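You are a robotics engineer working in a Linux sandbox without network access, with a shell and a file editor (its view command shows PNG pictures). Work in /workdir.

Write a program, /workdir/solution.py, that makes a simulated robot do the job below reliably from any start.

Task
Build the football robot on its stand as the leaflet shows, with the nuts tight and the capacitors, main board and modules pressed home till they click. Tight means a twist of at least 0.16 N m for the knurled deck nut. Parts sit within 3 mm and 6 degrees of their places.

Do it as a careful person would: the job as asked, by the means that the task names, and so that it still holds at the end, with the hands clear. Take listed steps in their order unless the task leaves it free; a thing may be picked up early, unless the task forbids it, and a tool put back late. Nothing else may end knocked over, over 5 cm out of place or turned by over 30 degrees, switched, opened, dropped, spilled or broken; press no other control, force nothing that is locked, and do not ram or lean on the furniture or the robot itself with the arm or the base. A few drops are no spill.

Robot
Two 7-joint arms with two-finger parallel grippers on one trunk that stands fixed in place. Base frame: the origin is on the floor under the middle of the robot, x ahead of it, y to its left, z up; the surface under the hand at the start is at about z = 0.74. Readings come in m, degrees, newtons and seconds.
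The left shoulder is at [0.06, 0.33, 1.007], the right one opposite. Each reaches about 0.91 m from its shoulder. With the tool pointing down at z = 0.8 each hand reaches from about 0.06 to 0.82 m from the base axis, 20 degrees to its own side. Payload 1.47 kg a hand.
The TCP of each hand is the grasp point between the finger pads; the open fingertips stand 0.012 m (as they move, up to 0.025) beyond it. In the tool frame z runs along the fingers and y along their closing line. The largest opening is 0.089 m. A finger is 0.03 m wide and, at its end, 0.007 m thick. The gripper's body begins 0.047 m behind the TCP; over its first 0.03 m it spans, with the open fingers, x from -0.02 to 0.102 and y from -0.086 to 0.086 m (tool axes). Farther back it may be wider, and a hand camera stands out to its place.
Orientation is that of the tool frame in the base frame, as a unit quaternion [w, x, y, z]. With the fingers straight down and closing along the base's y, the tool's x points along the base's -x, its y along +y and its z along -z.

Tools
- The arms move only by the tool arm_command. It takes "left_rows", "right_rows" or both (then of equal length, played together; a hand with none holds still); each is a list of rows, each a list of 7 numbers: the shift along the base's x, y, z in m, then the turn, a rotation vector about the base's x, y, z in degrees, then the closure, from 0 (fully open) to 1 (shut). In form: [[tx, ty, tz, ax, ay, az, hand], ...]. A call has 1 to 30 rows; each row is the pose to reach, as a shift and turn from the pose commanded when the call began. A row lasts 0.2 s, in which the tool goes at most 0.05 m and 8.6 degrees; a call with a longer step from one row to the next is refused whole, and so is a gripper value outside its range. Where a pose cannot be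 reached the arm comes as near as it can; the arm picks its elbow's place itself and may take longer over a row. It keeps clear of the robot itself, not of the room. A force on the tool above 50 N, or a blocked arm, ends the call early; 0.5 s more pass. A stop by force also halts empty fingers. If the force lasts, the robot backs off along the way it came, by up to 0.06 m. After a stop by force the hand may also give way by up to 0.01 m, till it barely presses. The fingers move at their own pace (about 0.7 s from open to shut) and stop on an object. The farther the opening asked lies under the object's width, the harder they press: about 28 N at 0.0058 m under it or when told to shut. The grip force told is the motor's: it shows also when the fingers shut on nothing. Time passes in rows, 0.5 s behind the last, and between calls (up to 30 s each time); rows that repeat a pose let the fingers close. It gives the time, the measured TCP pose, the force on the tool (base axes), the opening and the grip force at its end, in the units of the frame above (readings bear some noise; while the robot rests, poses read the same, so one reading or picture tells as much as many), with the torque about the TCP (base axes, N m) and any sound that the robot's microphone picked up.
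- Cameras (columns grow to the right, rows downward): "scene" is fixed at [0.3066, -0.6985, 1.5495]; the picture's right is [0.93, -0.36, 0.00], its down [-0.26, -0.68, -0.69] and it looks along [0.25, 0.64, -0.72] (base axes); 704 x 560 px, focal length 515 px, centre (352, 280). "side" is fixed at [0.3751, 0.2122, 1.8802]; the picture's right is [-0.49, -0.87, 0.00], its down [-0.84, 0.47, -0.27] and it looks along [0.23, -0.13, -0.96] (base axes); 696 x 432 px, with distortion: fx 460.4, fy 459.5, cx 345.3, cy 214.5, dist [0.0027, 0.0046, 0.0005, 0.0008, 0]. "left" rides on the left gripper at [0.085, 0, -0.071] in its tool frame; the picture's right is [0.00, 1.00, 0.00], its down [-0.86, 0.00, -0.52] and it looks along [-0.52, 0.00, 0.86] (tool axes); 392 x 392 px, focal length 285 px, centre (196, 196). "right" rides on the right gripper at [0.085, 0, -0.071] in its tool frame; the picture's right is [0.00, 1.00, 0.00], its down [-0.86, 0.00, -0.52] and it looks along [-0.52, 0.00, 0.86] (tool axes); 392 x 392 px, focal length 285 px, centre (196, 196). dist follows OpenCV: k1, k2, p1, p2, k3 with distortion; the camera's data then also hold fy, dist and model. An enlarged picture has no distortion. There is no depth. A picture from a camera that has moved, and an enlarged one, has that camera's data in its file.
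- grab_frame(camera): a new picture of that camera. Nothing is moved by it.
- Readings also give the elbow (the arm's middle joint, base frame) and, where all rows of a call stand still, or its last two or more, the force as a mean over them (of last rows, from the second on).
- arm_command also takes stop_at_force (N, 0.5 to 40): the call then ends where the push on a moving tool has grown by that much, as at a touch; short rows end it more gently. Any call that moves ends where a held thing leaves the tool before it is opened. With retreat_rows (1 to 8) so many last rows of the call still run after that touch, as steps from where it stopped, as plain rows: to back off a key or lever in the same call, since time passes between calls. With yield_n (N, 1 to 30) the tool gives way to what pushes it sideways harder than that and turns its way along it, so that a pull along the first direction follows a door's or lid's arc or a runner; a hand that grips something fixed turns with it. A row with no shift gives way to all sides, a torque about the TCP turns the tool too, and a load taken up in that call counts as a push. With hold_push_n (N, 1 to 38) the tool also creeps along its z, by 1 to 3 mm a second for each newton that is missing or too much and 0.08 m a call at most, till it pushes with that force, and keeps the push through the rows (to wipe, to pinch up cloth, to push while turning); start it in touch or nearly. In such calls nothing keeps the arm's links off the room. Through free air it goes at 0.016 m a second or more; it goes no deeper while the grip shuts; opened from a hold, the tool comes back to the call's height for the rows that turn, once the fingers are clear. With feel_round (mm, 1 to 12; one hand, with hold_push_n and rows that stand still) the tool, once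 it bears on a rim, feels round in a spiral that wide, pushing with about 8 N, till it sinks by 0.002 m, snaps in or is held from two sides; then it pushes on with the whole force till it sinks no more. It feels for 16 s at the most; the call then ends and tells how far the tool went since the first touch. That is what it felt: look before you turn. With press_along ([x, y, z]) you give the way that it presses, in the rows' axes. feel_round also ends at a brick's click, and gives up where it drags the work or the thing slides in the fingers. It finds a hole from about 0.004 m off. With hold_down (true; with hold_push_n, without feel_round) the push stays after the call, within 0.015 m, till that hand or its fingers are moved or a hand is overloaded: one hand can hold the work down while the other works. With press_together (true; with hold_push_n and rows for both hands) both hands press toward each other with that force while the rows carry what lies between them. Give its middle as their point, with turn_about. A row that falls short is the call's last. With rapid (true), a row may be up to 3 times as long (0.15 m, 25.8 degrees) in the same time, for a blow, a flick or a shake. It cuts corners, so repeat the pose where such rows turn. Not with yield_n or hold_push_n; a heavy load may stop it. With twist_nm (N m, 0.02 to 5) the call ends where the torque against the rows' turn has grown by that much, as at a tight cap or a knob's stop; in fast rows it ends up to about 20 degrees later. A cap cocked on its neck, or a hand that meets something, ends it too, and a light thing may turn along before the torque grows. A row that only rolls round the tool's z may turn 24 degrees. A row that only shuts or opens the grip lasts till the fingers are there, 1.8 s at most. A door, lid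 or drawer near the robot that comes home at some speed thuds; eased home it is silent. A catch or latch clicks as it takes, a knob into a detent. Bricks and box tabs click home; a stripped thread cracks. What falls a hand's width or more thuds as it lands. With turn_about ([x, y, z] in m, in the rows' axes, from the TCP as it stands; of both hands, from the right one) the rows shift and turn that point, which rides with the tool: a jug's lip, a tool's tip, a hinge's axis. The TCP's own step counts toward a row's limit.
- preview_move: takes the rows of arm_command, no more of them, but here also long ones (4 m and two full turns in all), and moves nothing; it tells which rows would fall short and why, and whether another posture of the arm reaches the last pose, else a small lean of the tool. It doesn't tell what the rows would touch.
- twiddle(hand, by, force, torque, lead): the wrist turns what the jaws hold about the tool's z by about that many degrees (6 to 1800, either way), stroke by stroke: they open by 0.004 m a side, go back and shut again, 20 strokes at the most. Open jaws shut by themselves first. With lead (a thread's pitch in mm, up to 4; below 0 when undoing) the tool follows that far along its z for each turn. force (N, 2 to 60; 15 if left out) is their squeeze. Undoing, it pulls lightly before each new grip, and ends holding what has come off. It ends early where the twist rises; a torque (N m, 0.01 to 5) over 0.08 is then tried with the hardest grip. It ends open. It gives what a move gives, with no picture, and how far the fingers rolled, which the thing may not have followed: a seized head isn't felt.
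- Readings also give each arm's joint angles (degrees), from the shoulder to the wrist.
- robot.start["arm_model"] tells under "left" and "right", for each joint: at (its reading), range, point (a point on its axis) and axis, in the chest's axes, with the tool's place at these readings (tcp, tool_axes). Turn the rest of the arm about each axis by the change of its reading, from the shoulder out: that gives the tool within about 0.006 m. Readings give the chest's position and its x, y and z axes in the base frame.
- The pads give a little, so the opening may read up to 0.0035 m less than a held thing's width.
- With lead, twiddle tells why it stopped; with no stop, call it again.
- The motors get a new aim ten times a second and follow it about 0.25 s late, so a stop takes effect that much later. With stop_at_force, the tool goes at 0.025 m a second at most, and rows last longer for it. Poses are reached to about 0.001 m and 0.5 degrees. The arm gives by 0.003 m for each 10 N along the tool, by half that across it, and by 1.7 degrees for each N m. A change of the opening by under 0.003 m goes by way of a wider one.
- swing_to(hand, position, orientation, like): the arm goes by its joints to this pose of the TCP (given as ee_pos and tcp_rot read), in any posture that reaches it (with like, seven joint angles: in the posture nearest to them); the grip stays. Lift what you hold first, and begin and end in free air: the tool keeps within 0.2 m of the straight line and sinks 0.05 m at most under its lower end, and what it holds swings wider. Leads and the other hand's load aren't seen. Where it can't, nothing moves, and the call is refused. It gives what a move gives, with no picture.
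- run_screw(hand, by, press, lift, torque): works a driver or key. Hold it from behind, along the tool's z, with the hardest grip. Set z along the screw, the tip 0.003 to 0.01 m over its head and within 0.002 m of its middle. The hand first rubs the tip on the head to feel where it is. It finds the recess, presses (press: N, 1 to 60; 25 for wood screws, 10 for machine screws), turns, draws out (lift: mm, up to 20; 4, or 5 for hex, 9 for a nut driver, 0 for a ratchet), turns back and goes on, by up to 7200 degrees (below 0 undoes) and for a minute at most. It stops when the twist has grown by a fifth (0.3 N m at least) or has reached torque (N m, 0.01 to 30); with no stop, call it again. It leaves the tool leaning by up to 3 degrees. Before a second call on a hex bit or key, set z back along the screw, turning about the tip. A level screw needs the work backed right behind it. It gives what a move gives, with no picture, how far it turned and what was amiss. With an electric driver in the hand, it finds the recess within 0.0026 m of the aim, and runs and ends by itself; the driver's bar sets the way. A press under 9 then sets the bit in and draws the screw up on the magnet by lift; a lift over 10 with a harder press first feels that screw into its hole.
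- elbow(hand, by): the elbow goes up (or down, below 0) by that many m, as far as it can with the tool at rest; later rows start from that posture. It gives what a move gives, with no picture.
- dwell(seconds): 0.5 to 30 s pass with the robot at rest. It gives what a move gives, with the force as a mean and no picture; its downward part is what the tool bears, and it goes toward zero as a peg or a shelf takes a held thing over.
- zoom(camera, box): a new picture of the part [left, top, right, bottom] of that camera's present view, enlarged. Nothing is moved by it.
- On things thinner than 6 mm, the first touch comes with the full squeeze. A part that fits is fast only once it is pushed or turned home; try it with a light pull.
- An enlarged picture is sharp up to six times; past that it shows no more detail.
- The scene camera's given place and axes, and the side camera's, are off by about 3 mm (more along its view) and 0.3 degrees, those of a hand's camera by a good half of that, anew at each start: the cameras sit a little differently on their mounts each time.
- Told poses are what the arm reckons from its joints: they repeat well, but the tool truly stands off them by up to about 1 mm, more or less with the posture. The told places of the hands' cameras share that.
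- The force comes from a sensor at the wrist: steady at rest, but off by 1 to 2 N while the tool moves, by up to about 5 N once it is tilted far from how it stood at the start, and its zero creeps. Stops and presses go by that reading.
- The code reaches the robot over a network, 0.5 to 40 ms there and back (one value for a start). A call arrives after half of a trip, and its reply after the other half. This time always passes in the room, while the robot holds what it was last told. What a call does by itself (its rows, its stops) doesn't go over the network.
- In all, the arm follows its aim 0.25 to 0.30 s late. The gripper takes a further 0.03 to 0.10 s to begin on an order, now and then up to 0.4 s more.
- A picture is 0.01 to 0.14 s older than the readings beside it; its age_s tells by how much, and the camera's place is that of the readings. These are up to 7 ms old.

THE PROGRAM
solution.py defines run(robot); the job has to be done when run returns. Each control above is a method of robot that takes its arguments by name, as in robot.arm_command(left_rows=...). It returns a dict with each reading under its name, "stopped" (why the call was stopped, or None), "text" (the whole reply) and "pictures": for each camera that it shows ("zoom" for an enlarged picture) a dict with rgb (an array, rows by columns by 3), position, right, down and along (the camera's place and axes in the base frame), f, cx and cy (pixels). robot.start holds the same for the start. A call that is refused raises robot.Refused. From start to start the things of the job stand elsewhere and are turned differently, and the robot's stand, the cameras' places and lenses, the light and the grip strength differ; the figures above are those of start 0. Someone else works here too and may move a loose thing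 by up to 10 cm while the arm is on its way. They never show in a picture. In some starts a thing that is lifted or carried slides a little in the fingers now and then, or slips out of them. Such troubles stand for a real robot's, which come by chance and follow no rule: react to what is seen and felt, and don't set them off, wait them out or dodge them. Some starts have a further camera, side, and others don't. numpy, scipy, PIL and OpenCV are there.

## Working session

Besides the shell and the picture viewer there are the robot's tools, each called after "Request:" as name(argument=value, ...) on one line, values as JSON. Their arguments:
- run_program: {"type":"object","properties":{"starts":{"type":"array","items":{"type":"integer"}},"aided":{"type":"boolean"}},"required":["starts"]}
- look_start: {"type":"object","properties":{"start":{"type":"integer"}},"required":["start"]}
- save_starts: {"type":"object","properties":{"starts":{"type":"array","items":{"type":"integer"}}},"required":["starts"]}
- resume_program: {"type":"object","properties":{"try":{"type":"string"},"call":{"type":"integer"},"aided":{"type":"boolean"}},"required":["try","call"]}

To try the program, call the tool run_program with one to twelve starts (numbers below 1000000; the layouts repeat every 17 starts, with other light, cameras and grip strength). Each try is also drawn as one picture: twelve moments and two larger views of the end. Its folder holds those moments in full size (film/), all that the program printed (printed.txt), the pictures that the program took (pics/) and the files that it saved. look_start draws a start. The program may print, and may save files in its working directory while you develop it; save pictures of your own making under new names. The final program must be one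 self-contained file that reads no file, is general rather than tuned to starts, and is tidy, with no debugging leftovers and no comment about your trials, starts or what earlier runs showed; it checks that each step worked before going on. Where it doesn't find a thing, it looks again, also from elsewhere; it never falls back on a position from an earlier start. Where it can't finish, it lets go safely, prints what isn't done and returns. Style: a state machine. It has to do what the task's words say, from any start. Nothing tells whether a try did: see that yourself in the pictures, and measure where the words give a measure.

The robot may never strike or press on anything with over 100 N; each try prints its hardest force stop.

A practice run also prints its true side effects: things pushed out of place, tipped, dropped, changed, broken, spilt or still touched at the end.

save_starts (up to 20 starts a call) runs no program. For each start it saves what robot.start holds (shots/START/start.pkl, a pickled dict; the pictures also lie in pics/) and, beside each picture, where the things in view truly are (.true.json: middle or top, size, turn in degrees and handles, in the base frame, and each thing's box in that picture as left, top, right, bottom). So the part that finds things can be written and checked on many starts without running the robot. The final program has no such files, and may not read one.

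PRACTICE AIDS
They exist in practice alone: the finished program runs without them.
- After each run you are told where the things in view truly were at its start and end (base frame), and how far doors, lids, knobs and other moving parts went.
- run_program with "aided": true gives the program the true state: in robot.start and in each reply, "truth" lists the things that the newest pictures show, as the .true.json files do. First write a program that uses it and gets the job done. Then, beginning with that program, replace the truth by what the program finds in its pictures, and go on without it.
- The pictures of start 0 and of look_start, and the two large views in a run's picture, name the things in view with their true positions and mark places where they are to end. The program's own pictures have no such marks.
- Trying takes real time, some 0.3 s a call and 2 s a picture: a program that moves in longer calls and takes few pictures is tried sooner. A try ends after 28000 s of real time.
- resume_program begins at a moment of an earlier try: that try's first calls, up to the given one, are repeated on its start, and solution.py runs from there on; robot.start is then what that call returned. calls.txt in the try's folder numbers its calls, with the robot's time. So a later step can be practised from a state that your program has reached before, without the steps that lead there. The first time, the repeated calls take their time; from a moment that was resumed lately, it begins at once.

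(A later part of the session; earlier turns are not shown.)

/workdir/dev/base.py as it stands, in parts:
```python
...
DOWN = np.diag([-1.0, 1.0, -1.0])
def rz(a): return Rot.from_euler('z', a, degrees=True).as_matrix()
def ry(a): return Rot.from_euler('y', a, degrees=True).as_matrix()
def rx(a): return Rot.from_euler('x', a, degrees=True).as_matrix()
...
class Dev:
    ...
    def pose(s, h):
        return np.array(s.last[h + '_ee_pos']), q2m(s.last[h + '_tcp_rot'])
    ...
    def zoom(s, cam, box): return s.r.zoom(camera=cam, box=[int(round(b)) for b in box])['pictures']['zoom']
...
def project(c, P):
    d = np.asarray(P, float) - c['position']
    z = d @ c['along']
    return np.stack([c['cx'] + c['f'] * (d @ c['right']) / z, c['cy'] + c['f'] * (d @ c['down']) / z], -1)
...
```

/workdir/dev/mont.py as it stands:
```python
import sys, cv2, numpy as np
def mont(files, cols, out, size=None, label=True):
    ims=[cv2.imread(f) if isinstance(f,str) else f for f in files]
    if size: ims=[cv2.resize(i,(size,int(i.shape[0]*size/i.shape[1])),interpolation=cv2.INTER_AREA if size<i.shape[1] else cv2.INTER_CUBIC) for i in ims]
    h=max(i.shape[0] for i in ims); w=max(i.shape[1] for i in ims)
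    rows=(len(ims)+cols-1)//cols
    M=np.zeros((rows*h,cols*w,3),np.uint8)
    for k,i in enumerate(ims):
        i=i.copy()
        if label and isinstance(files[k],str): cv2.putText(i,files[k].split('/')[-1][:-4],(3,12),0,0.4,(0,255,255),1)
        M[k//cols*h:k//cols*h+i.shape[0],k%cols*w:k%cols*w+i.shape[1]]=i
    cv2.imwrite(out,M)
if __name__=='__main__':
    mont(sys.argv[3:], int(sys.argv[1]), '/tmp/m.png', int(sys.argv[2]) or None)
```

View /tmp/m1.png

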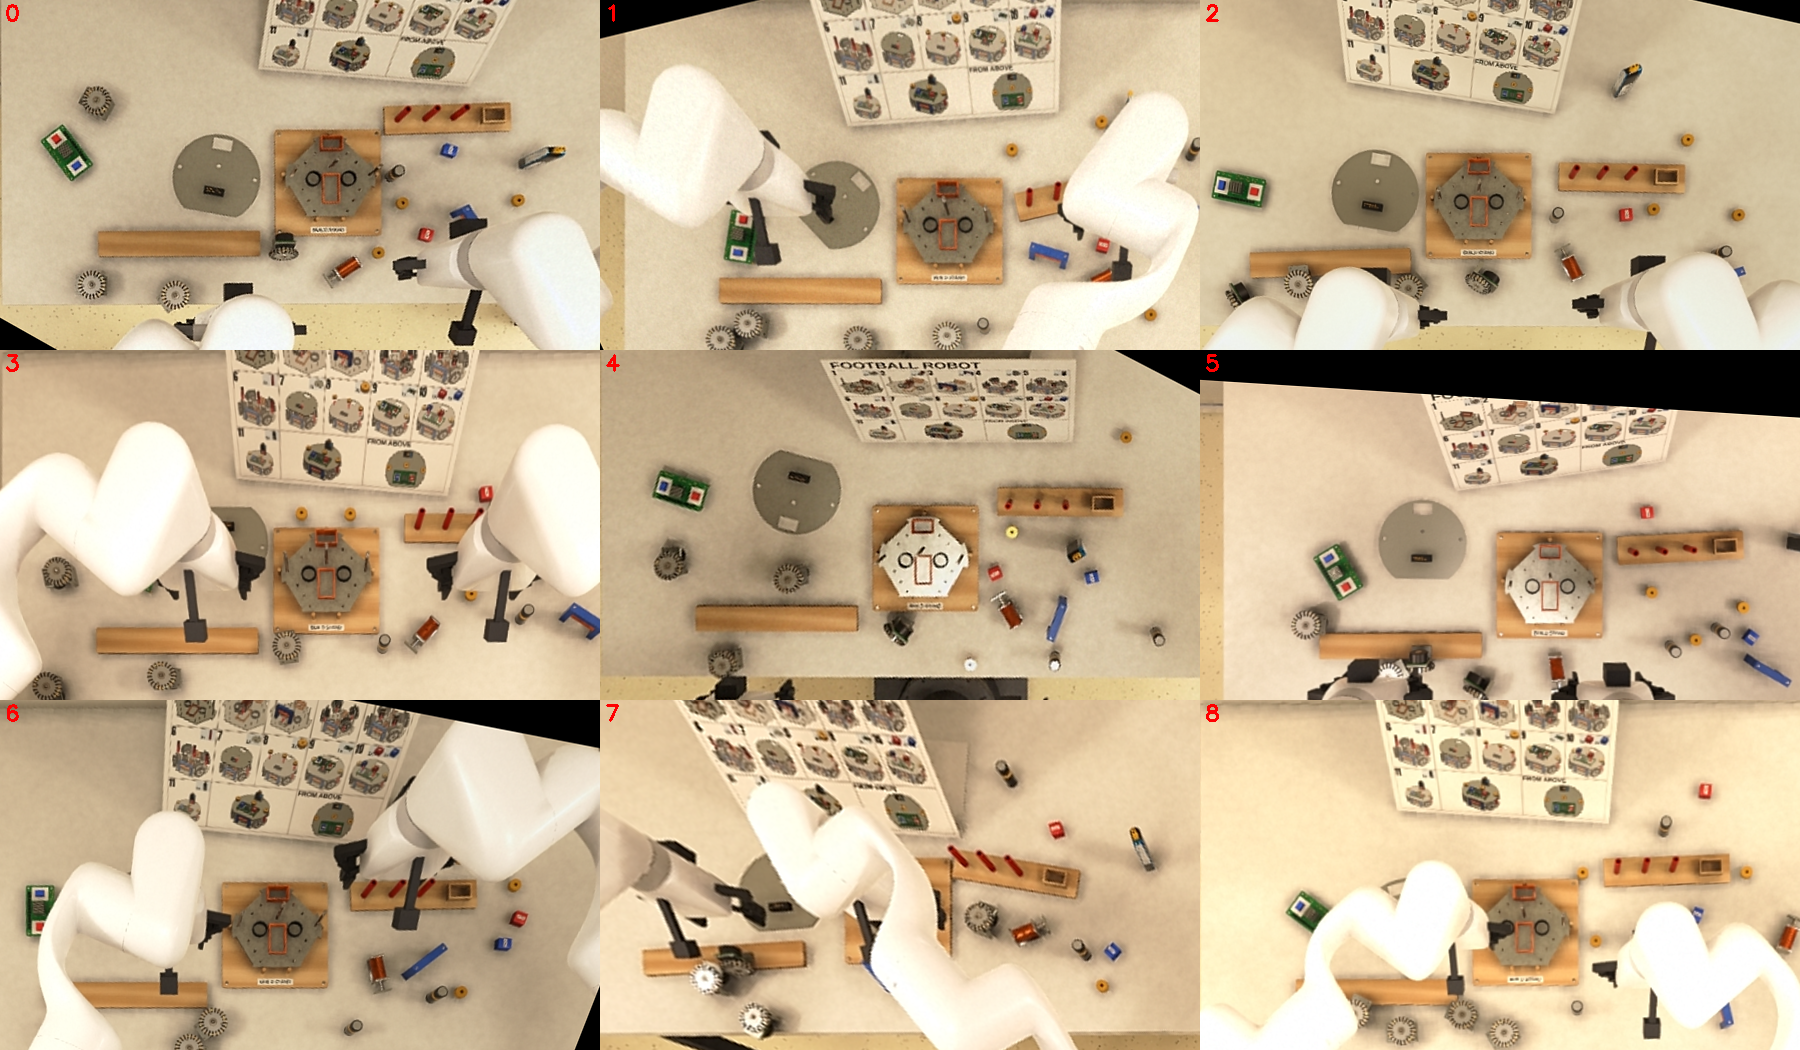

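View /tmp/m.png

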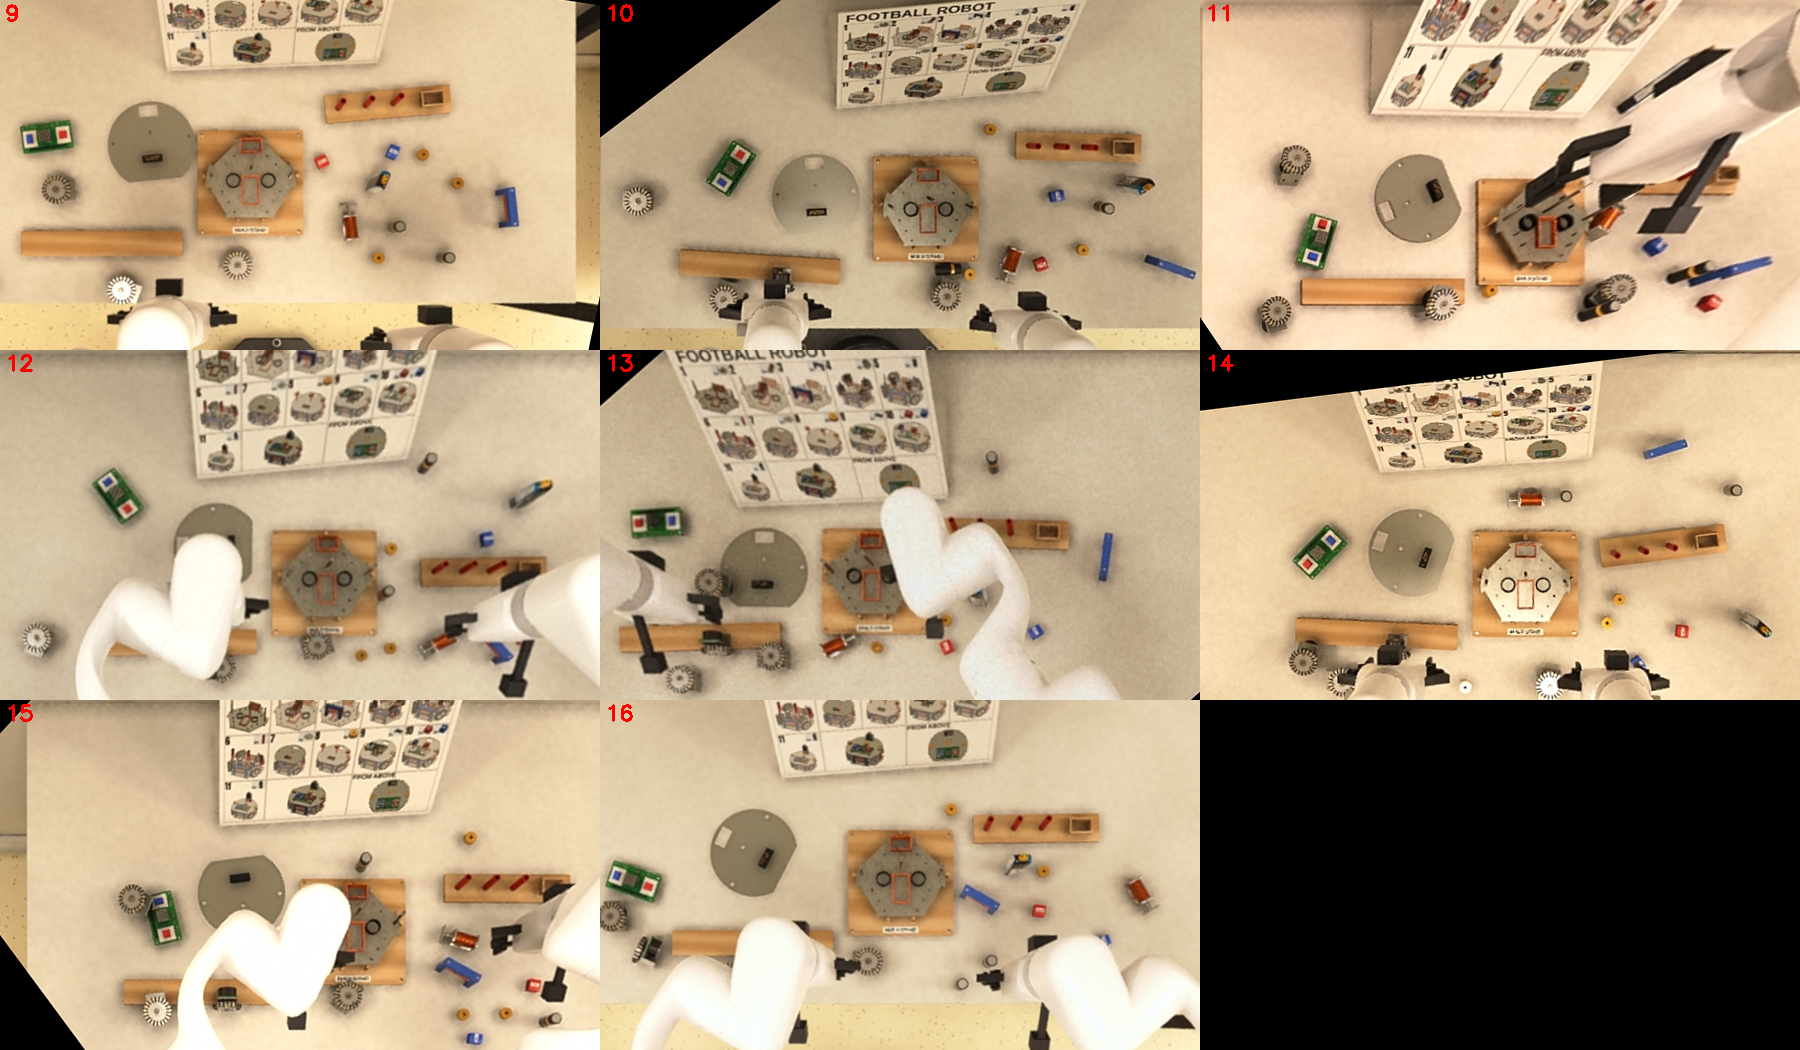

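```bash
cd /workdir; cat > dev/truth.py <<'EOF'
import json,glob
def things(i):
    out=[]
    for f in sorted(glob.glob(f'/workdir/shots/{i}/pics/*.true.json')):
        for t in json.load(open(f))['things']:
            if not any(o['name']==t['name'] and o['centre']==t['centre'] for o in out): out.append(t)
    return out
EOF
python3 - <<'EOF'
import sys; sys.path.insert(0,'/workdir/dev')
from truth import things
import collections
by=collections.defaultdict(list)
for i in range(17):
    for t in things(i): by[t['name']].append((i,t))
for n,l in by.items():
    print(n,len(l),set(tuple(t['size']) for i,t in l), set(k for i,t in l for k in t))
    import numpy as np
    c=np.array([t['centre'] for i,t in l]); print('  range',c.min(0),c.max(0))
    print('  tilt/z',collections.Counter((t['tilt'],t['centre'][2]) for i,t in l))
for i in range(17):
    print(i,' | '.join(f"{t['centre'][0]:.2f},{t['centre'][1]:.2f},{t['centre'][2]:.3f} y{t['yaw']:.0f} t{t['tilt']}" for j,t in by['drive unit'] if j==i))
EOF
```

```text
drive unit 68 {(0.04, 0.057, 0.064)} {'tilt', 'name', 'centre', 'box', 'size', 'foot_top_z', 'yaw'}
  range [ 0.304 -0.185  0.759] [0.79  0.668 0.776]
  tilt/z Counter({(95, 0.759): 46, (0, 0.776): 6, (95, 0.763): 4, (81, 0.765): 3, (96, 0.759): 2, (13, 0.768): 1, (76, 0.766): 1, (16, 0.77): 1, (74, 0.767): 1, (91, 0.76): 1, (77, 0.766): 1, (77, 0.768): 1})
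kicker solenoid 17 {(0.034, 0.071, 0.028)} {'tilt', 'name', 'centre', 'box', 'size', 'foot_top_z', 'yaw'}
  range [ 0.365 -0.571  0.754] [0.703 0.116 0.754]
  tilt/z Counter({(0, 0.754): 17})
dribbler head 17 {(0.076, 0.016, 0.054)} {'tilt', 'name', 'centre', 'box', 'size', 'foot_top_z', 'yaw'}
  range [ 0.373 -0.548  0.767] [0.801 0.013 0.767]
  tilt/z Counter({(0, 0.767): 17})
spacer sleeve 51 {(0.013, 0.013, 0.058)} {'tilt', 'name', 'centre', 'box', 'size', 'foot_top_z', 'yaw'}
  range [ 0.556 -0.418  0.778] [ 0.793 -0.074  0.778]
  tilt/z Counter({(0, 0.778): 51})
deck plate 17 {(0.175, 0.157, 0.015)} {'tilt', 'name', 'centre', 'box', 'size', 'foot_top_z', 'yaw'}
  range [0.564 0.12  0.747] [0.72  0.306 0.747]
  tilt/z Counter({(0, 0.747): 17})
battery pack 17 {(0.034, 0.019, 0.11)} {'tilt', 'name', 'centre', 'box', 'size', 'foot_top_z', 'yaw'}
  range [ 0.462 -0.583  0.757] [ 0.816 -0.144  0.795]
  tilt/z Counter({(0, 0.795): 16, (90, 0.757): 1})
kicker capacitor 34 {(0.022, 0.022, 0.05)} {'tilt', 'name', 'centre', 'box', 'size', 'foot_top_z', 'yaw'}
  range [ 0.342 -0.579  0.751] [ 0.845 -0.093  0.765]
  tilt/z Counter({(0, 0.765): 33, (90, 0.751): 1})
knurled deck nut 51 {(0.023, 0.023, 0.014)} {'tilt', 'name', 'centre', 'box', 'size', 'foot_top_z', 'yaw'}
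  range [ 0.333 -0.499  0.747] [0.826 0.068 0.747]
  tilt/z Counter({(0, 0.747): 51})
0 0.79,0.40,0.759 y60 t95 | 0.43,0.41,0.759 y88 t95 | 0.51,0.04,0.768 y179 t13 | 0.41,0.25,0.759 y127 t95
1 0.31,0.34,0.759 y-121 t95 | 0.34,0.29,0.759 y81 t95 | 0.32,-0.10,0.759 y-152 t95 | 0.31,0.07,0.759 y-122 t95
2 0.40,0.52,0.763 y121 t95 | 0.44,0.04,0.763 y147 t95 | 0.43,0.40,0.766 y-178 t76 | 0.42,0.18,0.759 y-49 t95
3 0.34,0.27,0.759 y-91 t95 | 0.54,0.47,0.759 y102 t95 | 0.32,0.49,0.759 y-167 t96 | 0.40,0.03,0.759 y8 t95
4 0.58,0.45,0.759 y3 t95 | 0.38,0.34,0.759 y96 t95 | 0.45,-0.01,0.770 y136 t16 | 0.55,0.21,0.759 y-80 t95
5 0.46,0.37,0.759 y-96 t95 | 0.36,0.21,0.759 y-62 t95 | 0.40,0.15,0.776 y-180 t0 | 0.34,0.04,0.763 y150 t95
6 0.45,0.67,0.759 y109 t95 | 0.33,0.46,0.759 y100 t95 | 0.35,0.18,0.759 y127 t95 | 0.30,0.22,0.759 y-113 t95
7 0.36,0.26,0.759 y151 t96 | 0.44,0.35,0.765 y-177 t81 | 0.47,0.30,0.776 y-173 t0 | 0.56,-0.18,0.759 y-21 t95
8 0.34,0.19,0.759 y93 t95 | 0.37,0.28,0.765 y180 t81 | 0.37,0.07,0.759 y65 t95 | 0.33,-0.01,0.759 y120 t95
9 0.62,0.48,0.759 y-87 t95 | 0.43,0.65,0.759 y-173 t95 | 0.42,0.35,0.759 y-109 t95 | 0.47,0.13,0.759 y62 t95
10 0.41,0.35,0.759 y-14 t95 | 0.60,0.52,0.759 y88 t95 | 0.45,0.24,0.776 y177 t0 | 0.42,-0.09,0.759 y-24 t95
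11 0.36,0.47,0.759 y-165 t95 | 0.38,0.16,0.767 y-180 t74 | 0.66,0.43,0.759 y-3 t95 | 0.41,-0.18,0.759 y134 t95
12 0.48,0.34,0.759 y-177 t95 | 0.42,0.51,0.759 y157 t95 | 0.37,0.16,0.759 y47 t95 | 0.41,-0.03,0.759 y-76 t95
13 0.52,0.36,0.760 y-91 t91 | 0.38,0.24,0.759 y91 t95 | 0.41,0.35,0.776 y-178 t0 | 0.34,0.42,0.759 y86 t95
14 0.35,0.31,0.759 y90 t95 | 0.40,0.38,0.765 y177 t81 | 0.42,0.20,0.776 y177 t0 | 0.34,-0.10,0.759 y172 t95
15 0.38,0.29,0.766 y-180 t77 | 0.59,0.33,0.768 y103 t77 | 0.40,0.15,0.776 y180 t0 | 0.40,-0.09,0.759 y-35 t95
16 0.45,0.33,0.759 y-82 t95 | 0.50,0.50,0.763 y66 t95 | 0.56,0.56,0.759 y2 t95 | 0.48,0.07,0.759 y82 t95
```

```bash
cd /workdir
python3 dev/mont.py 9 200 $(for i in $(seq 0 16); do echo shots/$i/pics/000_left.png shots/$i/pics/000_right.png; done); python3 - <<'EOF'
import cv2,numpy as np,pickle
for i in range(17):
    s=pickle.load(open(f'/workdir/shots/{i}/start.pkl','rb')); o=[]
    for h in('left','right'):
        g=cv2.cvtColor(s['pictures'][h]['rgb'],cv2.COLOR_RGB2GRAY).astype(np.float32)
        gm=np.hypot(cv2.Sobel(g,-1,1,0,ksize=1),cv2.Sobel(g,-1,0,1,ksize=1)); g2=cv2.GaussianBlur(g,(0,0),2)
        gm2=np.hypot(cv2.Sobel(g2,-1,1,0,ksize=1),cv2.Sobel(g2,-1,0,1,ksize=1))
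        o.append(f"{h} sh {np.percentile(gm,99.5)/np.percentile(gm2,99.5):.2f} n {np.median(np.abs(cv2.Laplacian(g,-1))):.0f} p {s[h+'_ee_pos']} j7 {s[h+'_joint angles'][6]:.0f}")
    print(i,*o, s['left_tcp_rot'][1], s['right_tcp_rot'][1], s['chest position'][2])
EOF
```

```text
0 left sh 2.95 n 5 p [0.3557, 0.1637, 1.1087] j7 -139 right sh 1.91 n 2 p [0.4403, -0.1408, 1.034] j7 -142 0.0 0.0 1.007
1 left sh 2.44 n 5 p [0.4524, 0.098, 1.0381] j7 -150 right sh 1.77 n 2 p [0.4322, -0.379, 1.0282] j7 155 0.0 0.0 1.0069
2 left sh 2.08 n 4 p [0.347, 0.1821, 1.1092] j7 -142 right sh 3.19 n 4 p [0.3613, -0.1499, 1.1085] j7 -140 0.0 0.001 1.007
3 left sh 2.71 n 3 p [0.375, 0.1137, 1.0915] j7 -139 right sh 2.27 n 4 p [0.378, -0.2664, 1.0834] j7 -139 0.001 0.001 1.007
4 left sh 2.51 n 5 p [0.4297, 0.1735, 1.0221] j7 -154 right sh 2.69 n 3 p [0.4354, -0.2469, 1.1091] j7 -135 0.0 0.0 1.0068
5 left sh 2.82 n 3 p [0.4349, 0.1585, 1.0267] j7 -153 right sh 2.65 n 3 p [0.4273, -0.1781, 1.019] j7 -140 0.0 0.0 1.0068
6 left sh 2.57 n 4 p [0.4247, 0.2623, 1.0448] j7 -156 right sh 2.83 n 6 p [0.4911, -0.0359, 1.1009] j7 -143 0.001 0.0 1.0069
7 left sh 3.20 n 4 p [0.4477, 0.1187, 1.0182] j7 -152 right sh 2.50 n 2 p [0.4101, -0.2151, 1.0867] j7 -140 0.0 0.0 1.0071
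8 left sh 2.44 n 4 p [0.4613, 0.038, 0.9797] j7 -143 right sh 2.70 n 3 p [0.3827, -0.2603, 1.0562] j7 -139 0.0 0.0 1.0071
9 left sh 3.77 n 6 p [0.4082, 0.2181, 1.0884] j7 -156 right sh 3.25 n 4 p [0.3744, -0.1151, 1.099] j7 -139 0.0 0.0 1.007
10 left sh 2.61 n 4 p [0.4599, 0.2444, 1.0295] j7 -151 right sh 2.75 n 3 p [0.4405, -0.1422, 1.0229] j7 -142 0.0 -0.001 1.007
11 left sh 3.21 n 4 p [0.4224, 0.1884, 1.0124] j7 -154 right sh 1.89 n 2 p [0.404, -0.2262, 1.0616] j7 -139 0.001 0.001 1.0071
12 left sh 3.40 n 7 p [0.4266, 0.1784, 1.0073] j7 -154 right sh 3.54 n 4 p [0.3994, -0.2328, 1.035] j7 -138 0.001 0.001 1.007
13 left sh 3.39 n 4 p [0.3815, 0.2614, 1.0705] j7 -134 right sh 3.64 n 3 p [0.4452, -0.1266, 1.0093] j7 -150 0.0 0.0 1.0071
14 left sh 2.72 n 5 p [0.4344, 0.1595, 1.01] j7 -153 right sh 2.29 n 5 p [0.4276, -0.1788, 1.0125] j7 -140 0.0 0.001 1.007
15 left sh 4.17 n 4 p [0.3849, 0.0698, 1.0748] j7 -142 right sh 1.87 n 2 p [0.4316, -0.3143, 1.0405] j7 156 0.001 0.0 1.0069
16 left sh 2.14 n 3 p [0.4385, 0.1484, 1.0412] j7 -152 right sh 2.20 n 4 p [0.4225, -0.1889, 1.0175] j7 -139 0.0 0.0 1.007
```

View /tmp/m.png

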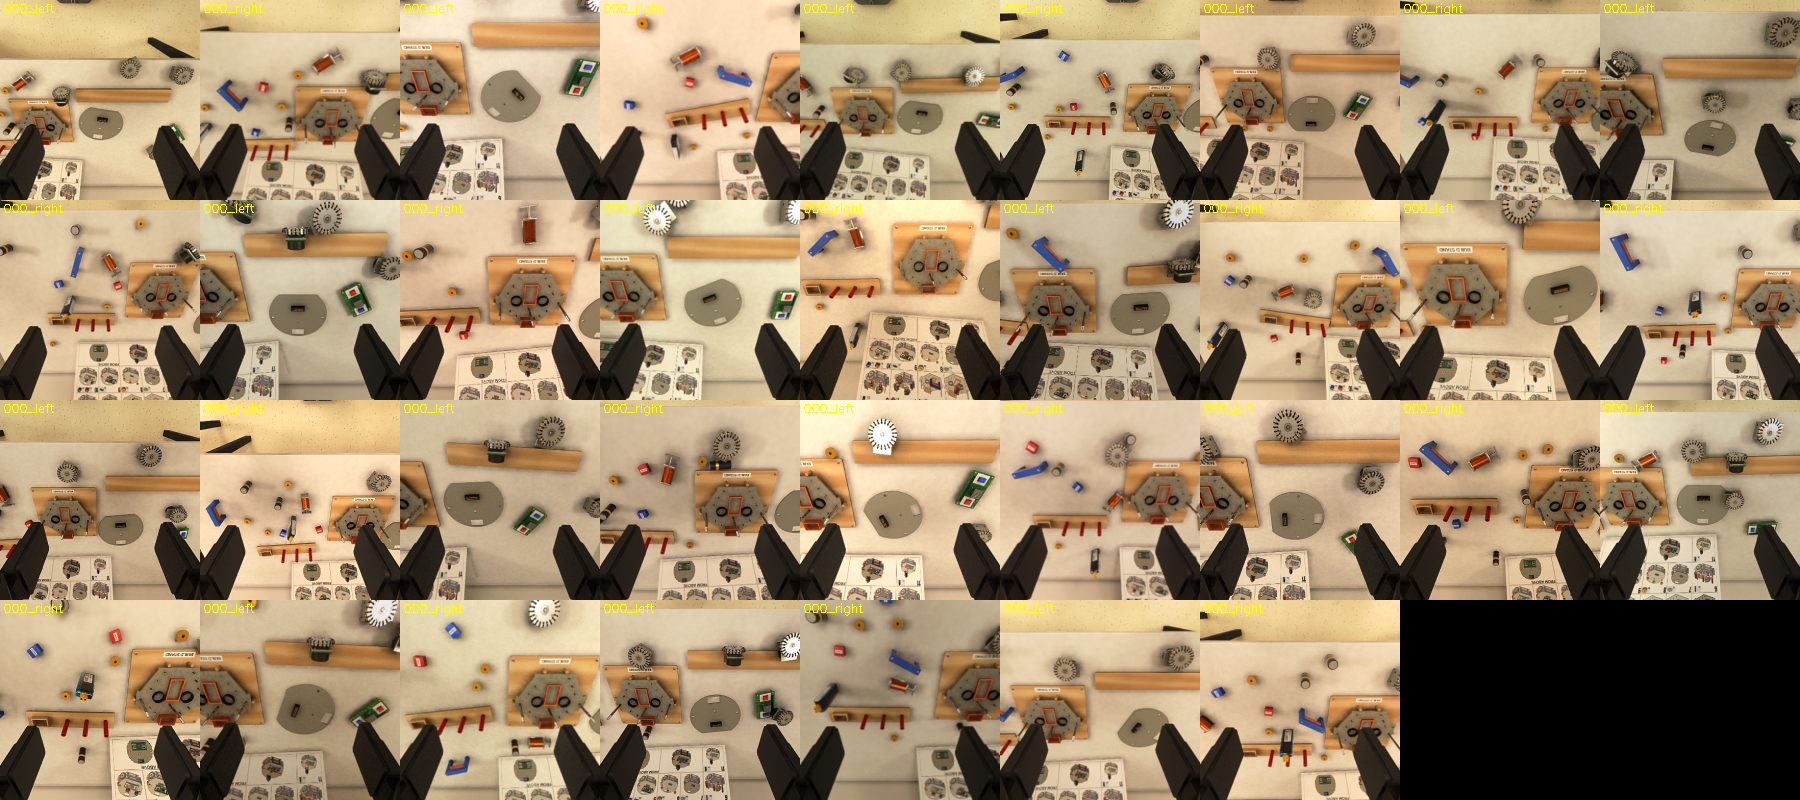

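```bash
cd /workdir; python3 - <<'EOF'
import sys; sys.path.insert(0,'/workdir/dev')
from truth import things
for t in things(13): print(t['name'],t['centre'],t['yaw'],t['tilt'])
import pickle,numpy as np
from base import *
for i in (0,13):
  s=pickle.load(open(f'shots/{i}/start.pkl','rb'))
  for h in('left','right'):
    m=s['arm_model'][h]; P=np.array(m['point']);A=np.array(m['axis']); A/=np.linalg.norm(A,axis=1)[:,None]
    T=np.eye(4); outP=[];outA=[]
    for k in range(7):
        outP.append(T[:3,:3]@P[k]+T[:3,3]); outA.append(T[:3,:3]@A[k])
        R=Rot.from_rotvec(-A[k]*m['at'][k],degrees=True).as_matrix(); E=np.eye(4);E[:3,:3]=R;E[:3,3]=P[k]-R@P[k]; T=T@E
    if i==0: print(h,np.round(outP,4).tolist(),np.round(outA,2).tolist(), np.round(T[:3,:3]@m['tcp']+T[:3,3],4), np.round(T[:3,:3]@np.array(m['tool_axes']).T,2).tolist())
EOF
cat >> dev/base.py <<'EOF'
CAM_P = np.array([0.085, 0, -0.071]); CAM_A = np.array([-0.5152, 0, 0.8571])
def orient(yaw, pitch=0., roll=0.):
    """pitch>0: tool z swings toward the camera side (camera looks more straight down)"""
    return rz(yaw) @ ry(pitch) @ rx(roll) @ DOWN
class Dev2(Dev):
    def __init__(s, robot):
        super().__init__(robot)
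        s.ang = {}
        for h in ('left', 'right'):
            R = s.pose(h)[1] @ DOWN
            y, p, r = Rot.from_matrix(R).as_euler('ZYX', degrees=True)
            s.ang[h] = np.array([y, p, r])
            if h == 'right' and s.last['right_joint angles'][6] > 100 and abs(y) < 30: s.ang[h][0] -= 360
    def to(s, h, p=None, ang=None, g=None, step=0.045, turn=8, hold=0, **kw):
        p0, R0 = s.pose(h); a0 = s.ang[h]
        p = p0 if p is None else np.array(p, float); a = a0 if ang is None else np.array(list(ang) + [0] * (3 - len(ang)), float)
        if g is not None: s.grip[h] = g
        n = max(1, int(np.ceil(max(np.linalg.norm(p - p0) / step, np.linalg.norm(a - a0) / turn * 1.1))))
        P = [p0 + (p - p0) * (i + 1) / n for i in range(n)] + [p] * hold
        Rs = [orient(*(a0 + (a - a0) * (i + 1) / n)) for i in range(n)] + [orient(*a)] * hold
        pc, Rc = p0, R0
        for k in range(0, len(P), 22):
            rows = [[*map(float, q - pc), *map(float, Rot.from_matrix(R @ Rc.T).as_rotvec(degrees=True)), s.grip[h]] for q, R in zip(P[k:k + 22], Rs[k:k + 22])]
            s.last = s.r.arm_command(**{h + '_rows': rows}, **kw)
            pc, Rc = P[k:k + 22][-1], Rs[k:k + 22][-1]
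            if s.last['stopped']: print('STOP', s.last['stopped']); break
        s.ang[h] = a
        pe, Re = s.pose(h)
        e = np.linalg.norm(pe - p), np.degrees(Rot.from_matrix(Re @ orient(*a).T).magnitude())
        if e[0] > 0.004 or e[1] > 2: print('short', h, np.round(p, 3), a, np.round(e, 3), s.last[h + '_joint angles'])
        return s.last
    def look(s, h, P, yaw, pitch, dist, size, off=0.0):
        R = orient(yaw, pitch); P = np.array(P, float)
        view = R @ (ry(off) @ CAM_A)
        s.to(h, P - dist * view - R @ CAM_P, (yaw, pitch), hold=2)
        p, R = s.pose(h)
        c = dict(position=p + R @ CAM_P, right=R[:, 1], down=R @ np.array([-0.8571, 0, -0.5152]), along=R @ CAM_A, f=285.1, cx=196, cy=196)
        u, v = project(c, P); r = max(33, 285.1 * size / 2 / dist)
        u = np.clip(u, r, 392 - r); v = np.clip(v, r, 392 - r)
        return s.zoom(h, [u - r, v - r, u + r, v + r])
EOF
```

```text
drive unit [0.522, 0.362, 0.76] -91.0 91
drive unit [0.379, 0.245, 0.759] 91.0 95
drive unit [0.407, 0.352, 0.776] -178.0 0
drive unit [0.335, 0.423, 0.759] 86.0 95
kicker solenoid [0.409, 0.116, 0.754] 25.0 0
dribbler head [0.574, -0.406, 0.767] -7.0 0
spacer sleeve [0.632, -0.11, 0.778] -92.0 0
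spacer sleeve [0.631, -0.165, 0.778] -92.0 0
spacer sleeve [0.629, -0.22, 0.778] -92.0 0
deck plate [0.564, 0.272, 0.747] -91.0 0
battery pack [0.497, -0.157, 0.795] -104.0 0
kicker capacitor [0.761, -0.186, 0.765] 167.0 0
kicker capacitor [0.348, -0.198, 0.765] -120.0 0
knurled deck nut [0.403, 0.045, 0.747] -79.0 0
knurled deck nut [0.546, -0.215, 0.747] -31.0 0
knurled deck nut [0.456, -0.092, 0.747] 48.0 0
left [[0.06, 0.33, 0.0], [0.06, 0.33, 0.0], [0.06, 0.3301, 0.293], [0.1125, 0.33, 0.293], [0.0351, 0.3299, 0.6355], [0.0351, 0.3299, 0.6355], [-0.041, 0.33, 0.7325]] [[0.0, 0.0, -1.0], [-0.0, 1.0, 0.0], [-0.0, -0.0, -1.0], [-0.0, 1.0, -0.0], [-0.0, -0.0, -1.0], [-0.0, 1.0, -0.0], [0.0, 0.0, -1.0]] [-0.041   0.3301  0.8823] [[-1.0, 0.0, -0.0], [-0.0, -1.0, -0.0], [-0.0, -0.0, 1.0]]
right [[0.06, -0.33, 0.0], [0.06, -0.33, 0.0], [0.06, -0.33, 0.293], [0.1125, -0.33, 0.293], [0.0349, -0.3301, 0.6355], [0.0349, -0.3301, 0.6355], [-0.0411, -0.33, 0.7325]] [[0.0, 0.0, 1.0], [-0.0, 1.0, 0.0], [0.0, -0.0, 1.0], [-0.0, 1.0, 0.0], [0.0, -0.0, 1.0], [-0.0, 1.0, 0.0], [0.0, -0.0, 1.0]] [-0.0411 -0.33    0.8823] [[-1.0, 0.0, 0.0], [-0.0, -1.0, -0.0], [0.0, -0.0, 1.0]]
```

```bash
cd /workdir; cat dev/base.py > solution.py; cat >> solution.py <<'EOF'
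def run(robot):
    d = Dev2(robot)
    d.to('right', [0.3,-0.5,1.1], (-90,0))
    L='left'
    D=[0.407,0.352,0.776]; D2=[0.379,0.245,0.765]; S=[0.409,0.116,0.754]; C=[0.535,0.053,0.76]; K=[0.564,0.272,0.747]; B=[0.645,0.485,0.75]
    print(robot.preview_move(left_rows=[[0.2,0,0,0,0,0,0],[0.6,0,0,0,0,0,0],[0.2,0,0,0,0,-90,0]]))
    d.look(L,D,90,31,0.25,0.09)
    for y in (90,135,180,225,270): d.look(L,D,y,-20,0.26,0.09)
    for y in (270,180,90): d.look(L,D2,y,-15,0.26,0.09)
    d.look(L,D2,90,31,0.25,0.09)
    d.look(L,S,90,31,0.25,0.09)
    for y in (90,160,250): d.look(L,S,y,-15,0.26,0.09)
    for y in (270,90):
        d.look(L,C,y,31 if y==90 else 10,0.28,0.24)
    for y in (90,30): d.look(L,C,y,-10,0.28,0.24)
    d.look(L,K,90,31,0.28,0.2)
    for y in (30,90,270): d.look(L,K,y,-10,0.28,0.2)
    for y in (270,90,20): d.look(L,B,y,-15,0.26,0.12)
    d.look(L,B,90,25,0.25,0.12)
EOF
```

```text
(no output)
```

Request:
run_program(starts=[13], aided=true)

```text
start 13: the program ran to its end; ended at 85 s after 57 calls; force stops 0; side effects: none; picture: runs/004_start13/film.png
truly, at the start (base frame, m): drive unit middle [0.522, 0.362, 0.76], turned -91.0 degrees; drive unit middle [0.379, 0.245, 0.759], turned 91.0 degrees; drive unit middle [0.407, 0.352, 0.776], turned -178.0 degrees; drive unit middle [0.335, 0.423, 0.759], turned 86.0 degrees; kicker solenoid middle [0.409, 0.116, 0.754], turned 25.0 degrees; dribbler head middle [0.574, -0.406, 0.767], turned -7.0 degrees; spacer sleeve middle [0.632, -0.11, 0.778], turned -92.0 degrees; spacer sleeve middle [0.631, -0.165, 0.778], turned -92.0 degrees; spacer sleeve middle [0.629, -0.22, 0.778], turned -92.0 degrees; deck plate middle [0.564, 0.272, 0.747], turned -91.0 degrees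; battery pack middle [0.497, -0.157, 0.795], turned -104.0 degrees; kicker capacitor middle [0.761, -0.186, 0.765], turned 167.0 degrees; kicker capacitor middle [0.348, -0.198, 0.765], turned -120.0 degrees; knurled deck nut middle [0.403, 0.045, 0.747], turned -79.0 degrees; knurled deck nut middle [0.546, -0.215, 0.747], turned -31.0 degrees; knurled deck nut middle [0.456, -0.092, 0.747], turned 48.0 degrees
truly, at the end (base frame, m): drive unit middle [0.522, 0.362, 0.76], turned -91.0 degrees; drive unit middle [0.379, 0.245, 0.759], turned 91.0 degrees; drive unit middle [0.407, 0.352, 0.776], turned -178.0 degrees; drive unit middle [0.335, 0.423, 0.759], turned 86.0 degrees; kicker solenoid middle [0.409, 0.116, 0.754], turned 25.0 degrees; dribbler head middle [0.574, -0.406, 0.767], turned -7.0 degrees; spacer sleeve middle [0.632, -0.11, 0.778], turned -92.0 degrees; spacer sleeve middle [0.631, -0.165, 0.778], turned -92.0 degrees; spacer sleeve middle [0.629, -0.22, 0.778], turned -92.0 degrees; deck plate middle [0.564, 0.272, 0.747], turned -91.0 degrees; battery pack middle [0.497, -0.157, 0.795], turned -104.0 degrees; kicker capacitor middle [0.761, -0.186, 0.765], turned 167.0 degrees; kicker capacitor middle [0.348, -0.198, 0.765], turned -120.0 degrees; knurled deck nut middle [0.403, 0.045, 0.747], turned -79.0 degrees; knurled deck nut middle [0.546, -0.215, 0.747], turned -31.0 degrees; knurled deck nut middle [0.456, -0.092, 0.747], turned 48.0 degrees
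 'row 2, 3 (row 2: joint 1 at its end (1 is at the shoulder); short by 0.278 m and 0.0 degrees; another posture of the arm reaches the last pose)', 'truth': [{'name': 'drive unit', 'centre': [0.522, 0.362, 0.76], 'size': [0.04, 0.057, 0.064], 'yaw': -91.0, 'tilt': 91, 'foot_top_z': [0.739, 0.781]}, {'name': 'drive unit', 'centre': [0.379, 0.245, 0.759], 'size': [0.04, 0.057, 0.064], 'yaw': 91.0, 'tilt': 95, 'foot_top_z': [0.736, 0.782]}, {'name': 'drive unit', 'centre': [0.407, 0.352, 0.776], 'size': [0.04, 0.057, 0.064], 'yaw': -178.0, 'tilt': 0, 'foot_top_z': [0.744, 0.808]}, {'name': 'drive unit', 'centre': [0.335, 0.423, 0.759], 'size': [0.04, 0.057, 0.064], 'yaw': 86.0, 'tilt': 95, 'foot_top_z': [0.736, 0.782]}, {'name': 'kicker solenoid', 'centre': [0.409, 0.116, 0.754], 'size': [0.034, 0.071, 0.028], 'yaw': 25.0, 'tilt': 0, 'foot_top_z': [0.74, 0.768]}, {'name': 'dribbler head', 'centre': [0.574, -0.406, 0.767], 'size': [0.076, 0.016, 0.054], 'yaw': -7.0, 'tilt': 0, 'foot_top_z': [0.74, 0.794]}, {'name': 'spacer sleeve', 'centre': [0.632, -0.11, 0.778], 'size': [0.013, 0.013, 0.058], 'yaw': -92.0, 'tilt': 0, 'foot_top_z': [0.749, 0.807]}, {'name': 'spacer sleeve', 'centre': [0.631, -0.165, 0.778], 'size': [0.013, 0.013, 0.058], 'yaw': -92.0, 'tilt': 0, 'foot_top_z': [0.749, 0.807]}, {'name': 'spacer sleeve', 'centre': [0.629, -0.22, 0.778], 'size': [0.013, 0.013, 0.058], 'yaw': -92.0, 'tilt': 0, 'foot_top_z': [0.749, 0.807]}, {'name': 'deck plate', 'centre': [0.564, 0.272, 0.747], 'size': [0.175, 0.157, 0.015], 'yaw': -91.0, 'tilt': 0, 'foot_top_z': [0.74, 0.755]}, {'name': 'battery pack', 'centre': [0.497, -0.157, 0.795], 'size': [0.034, 0.019, 0.11], 'yaw': -104.0, 'tilt': 0, 'foot_top_z': [0.74, 0.85]}, {'name': 'kicker capacitor', 'centre': [0.761, -0.186, 0.765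], 'size': [0.022, 0.022, 0.05], 'yaw': 167.0, 'tilt': 0, 'foot_top_z': [0.74, 0.79]}, {'name': 'kicker capacitor', 'centre': [0.348, -0.198, 0.765], 'size': [0.022, 0.022, 0.05], 'yaw': -120.0, 'tilt': 0, 'foot_top_z': [0.74, 0.79]}, {'name': 'knurled deck nut', 'centre': [0.403, 0.045, 0.747], 'size': [0.023, 0.023, 0.014], 'yaw': -79.0, 'tilt': 0, 'foot_top_z': [0.74, 0.754]}, {'name': 'knurled deck nut', 'centre': [0.546, -0.215, 0.747], 'size': [0.023, 0.023, 0.014], 'yaw': -31.0, 'tilt': 0, 'foot_top_z': [0.74, 0.754]}, {'name': 'knurled deck nut', 'centre': [0.456, -0.092, 0.747], 'size': [0.023, 0.023, 0.014], 'yaw': 48.0, 'tilt': 0, 'foot_top_z': [0.74, 0.754]}], 'pictures': {}}
```

```bash
cd /workdir; python3 dev/mont.py 4 0 runs/004_start13/pics/00[1-9]_zoom.png runs/004_start13/pics/01[0-2]_zoom.png
```

```text
(no output)
```

View /tmp/m.png

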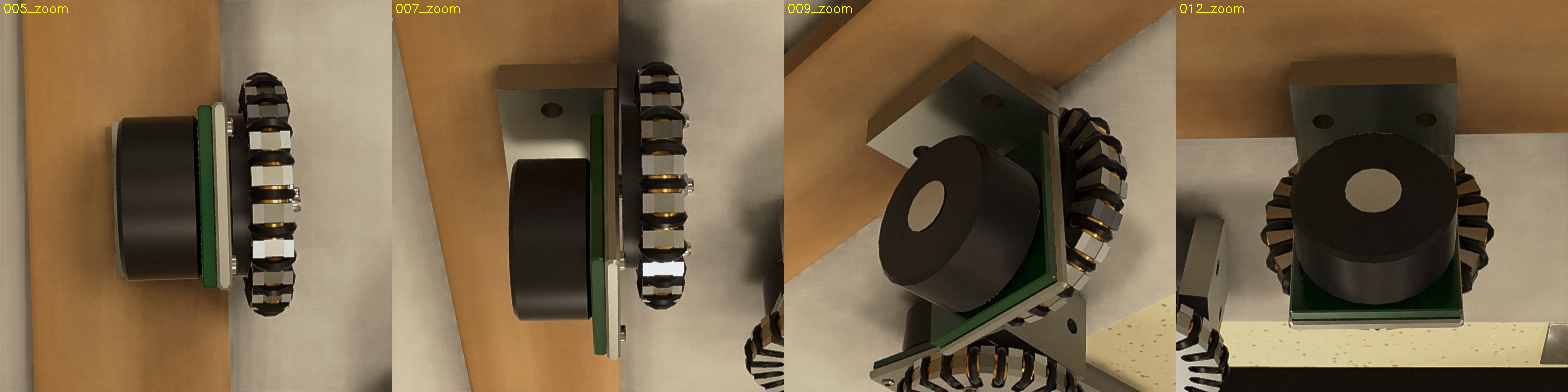

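```bash
cd /workdir; ls runs/004_start13/pics/*zoom.png | xargs -n1 basename | tr '\n' ' '; python3 dev/mont.py 5 0 $(ls runs/004_start13/pics/*zoom.png | sed -n 5,14p); cp /tmp/m.png /tmp/m1.png;  python3 dev/mont.py 4 0 $(ls runs/004_start13/pics/*zoom.png | sed -n 15,26p)
```

```text
005_zoom.png 007_zoom.png 009_zoom.png 012_zoom.png 014_zoom.png 016_zoom.png 019_zoom.png 021_zoom.png 024_zoom.png 026_zoom.png 028_zoom.png 031_zoom.png 033_zoom.png 036_zoom.png 038_zoom.png 042_zoom.png 044_zoom.png 047_zoom.png 049_zoom.png 052_zoom.png 054_zoom.png 058_zoom.png 060_zoom.png 064_zoom.png 066_zoom.png 069_zoom.png 
```

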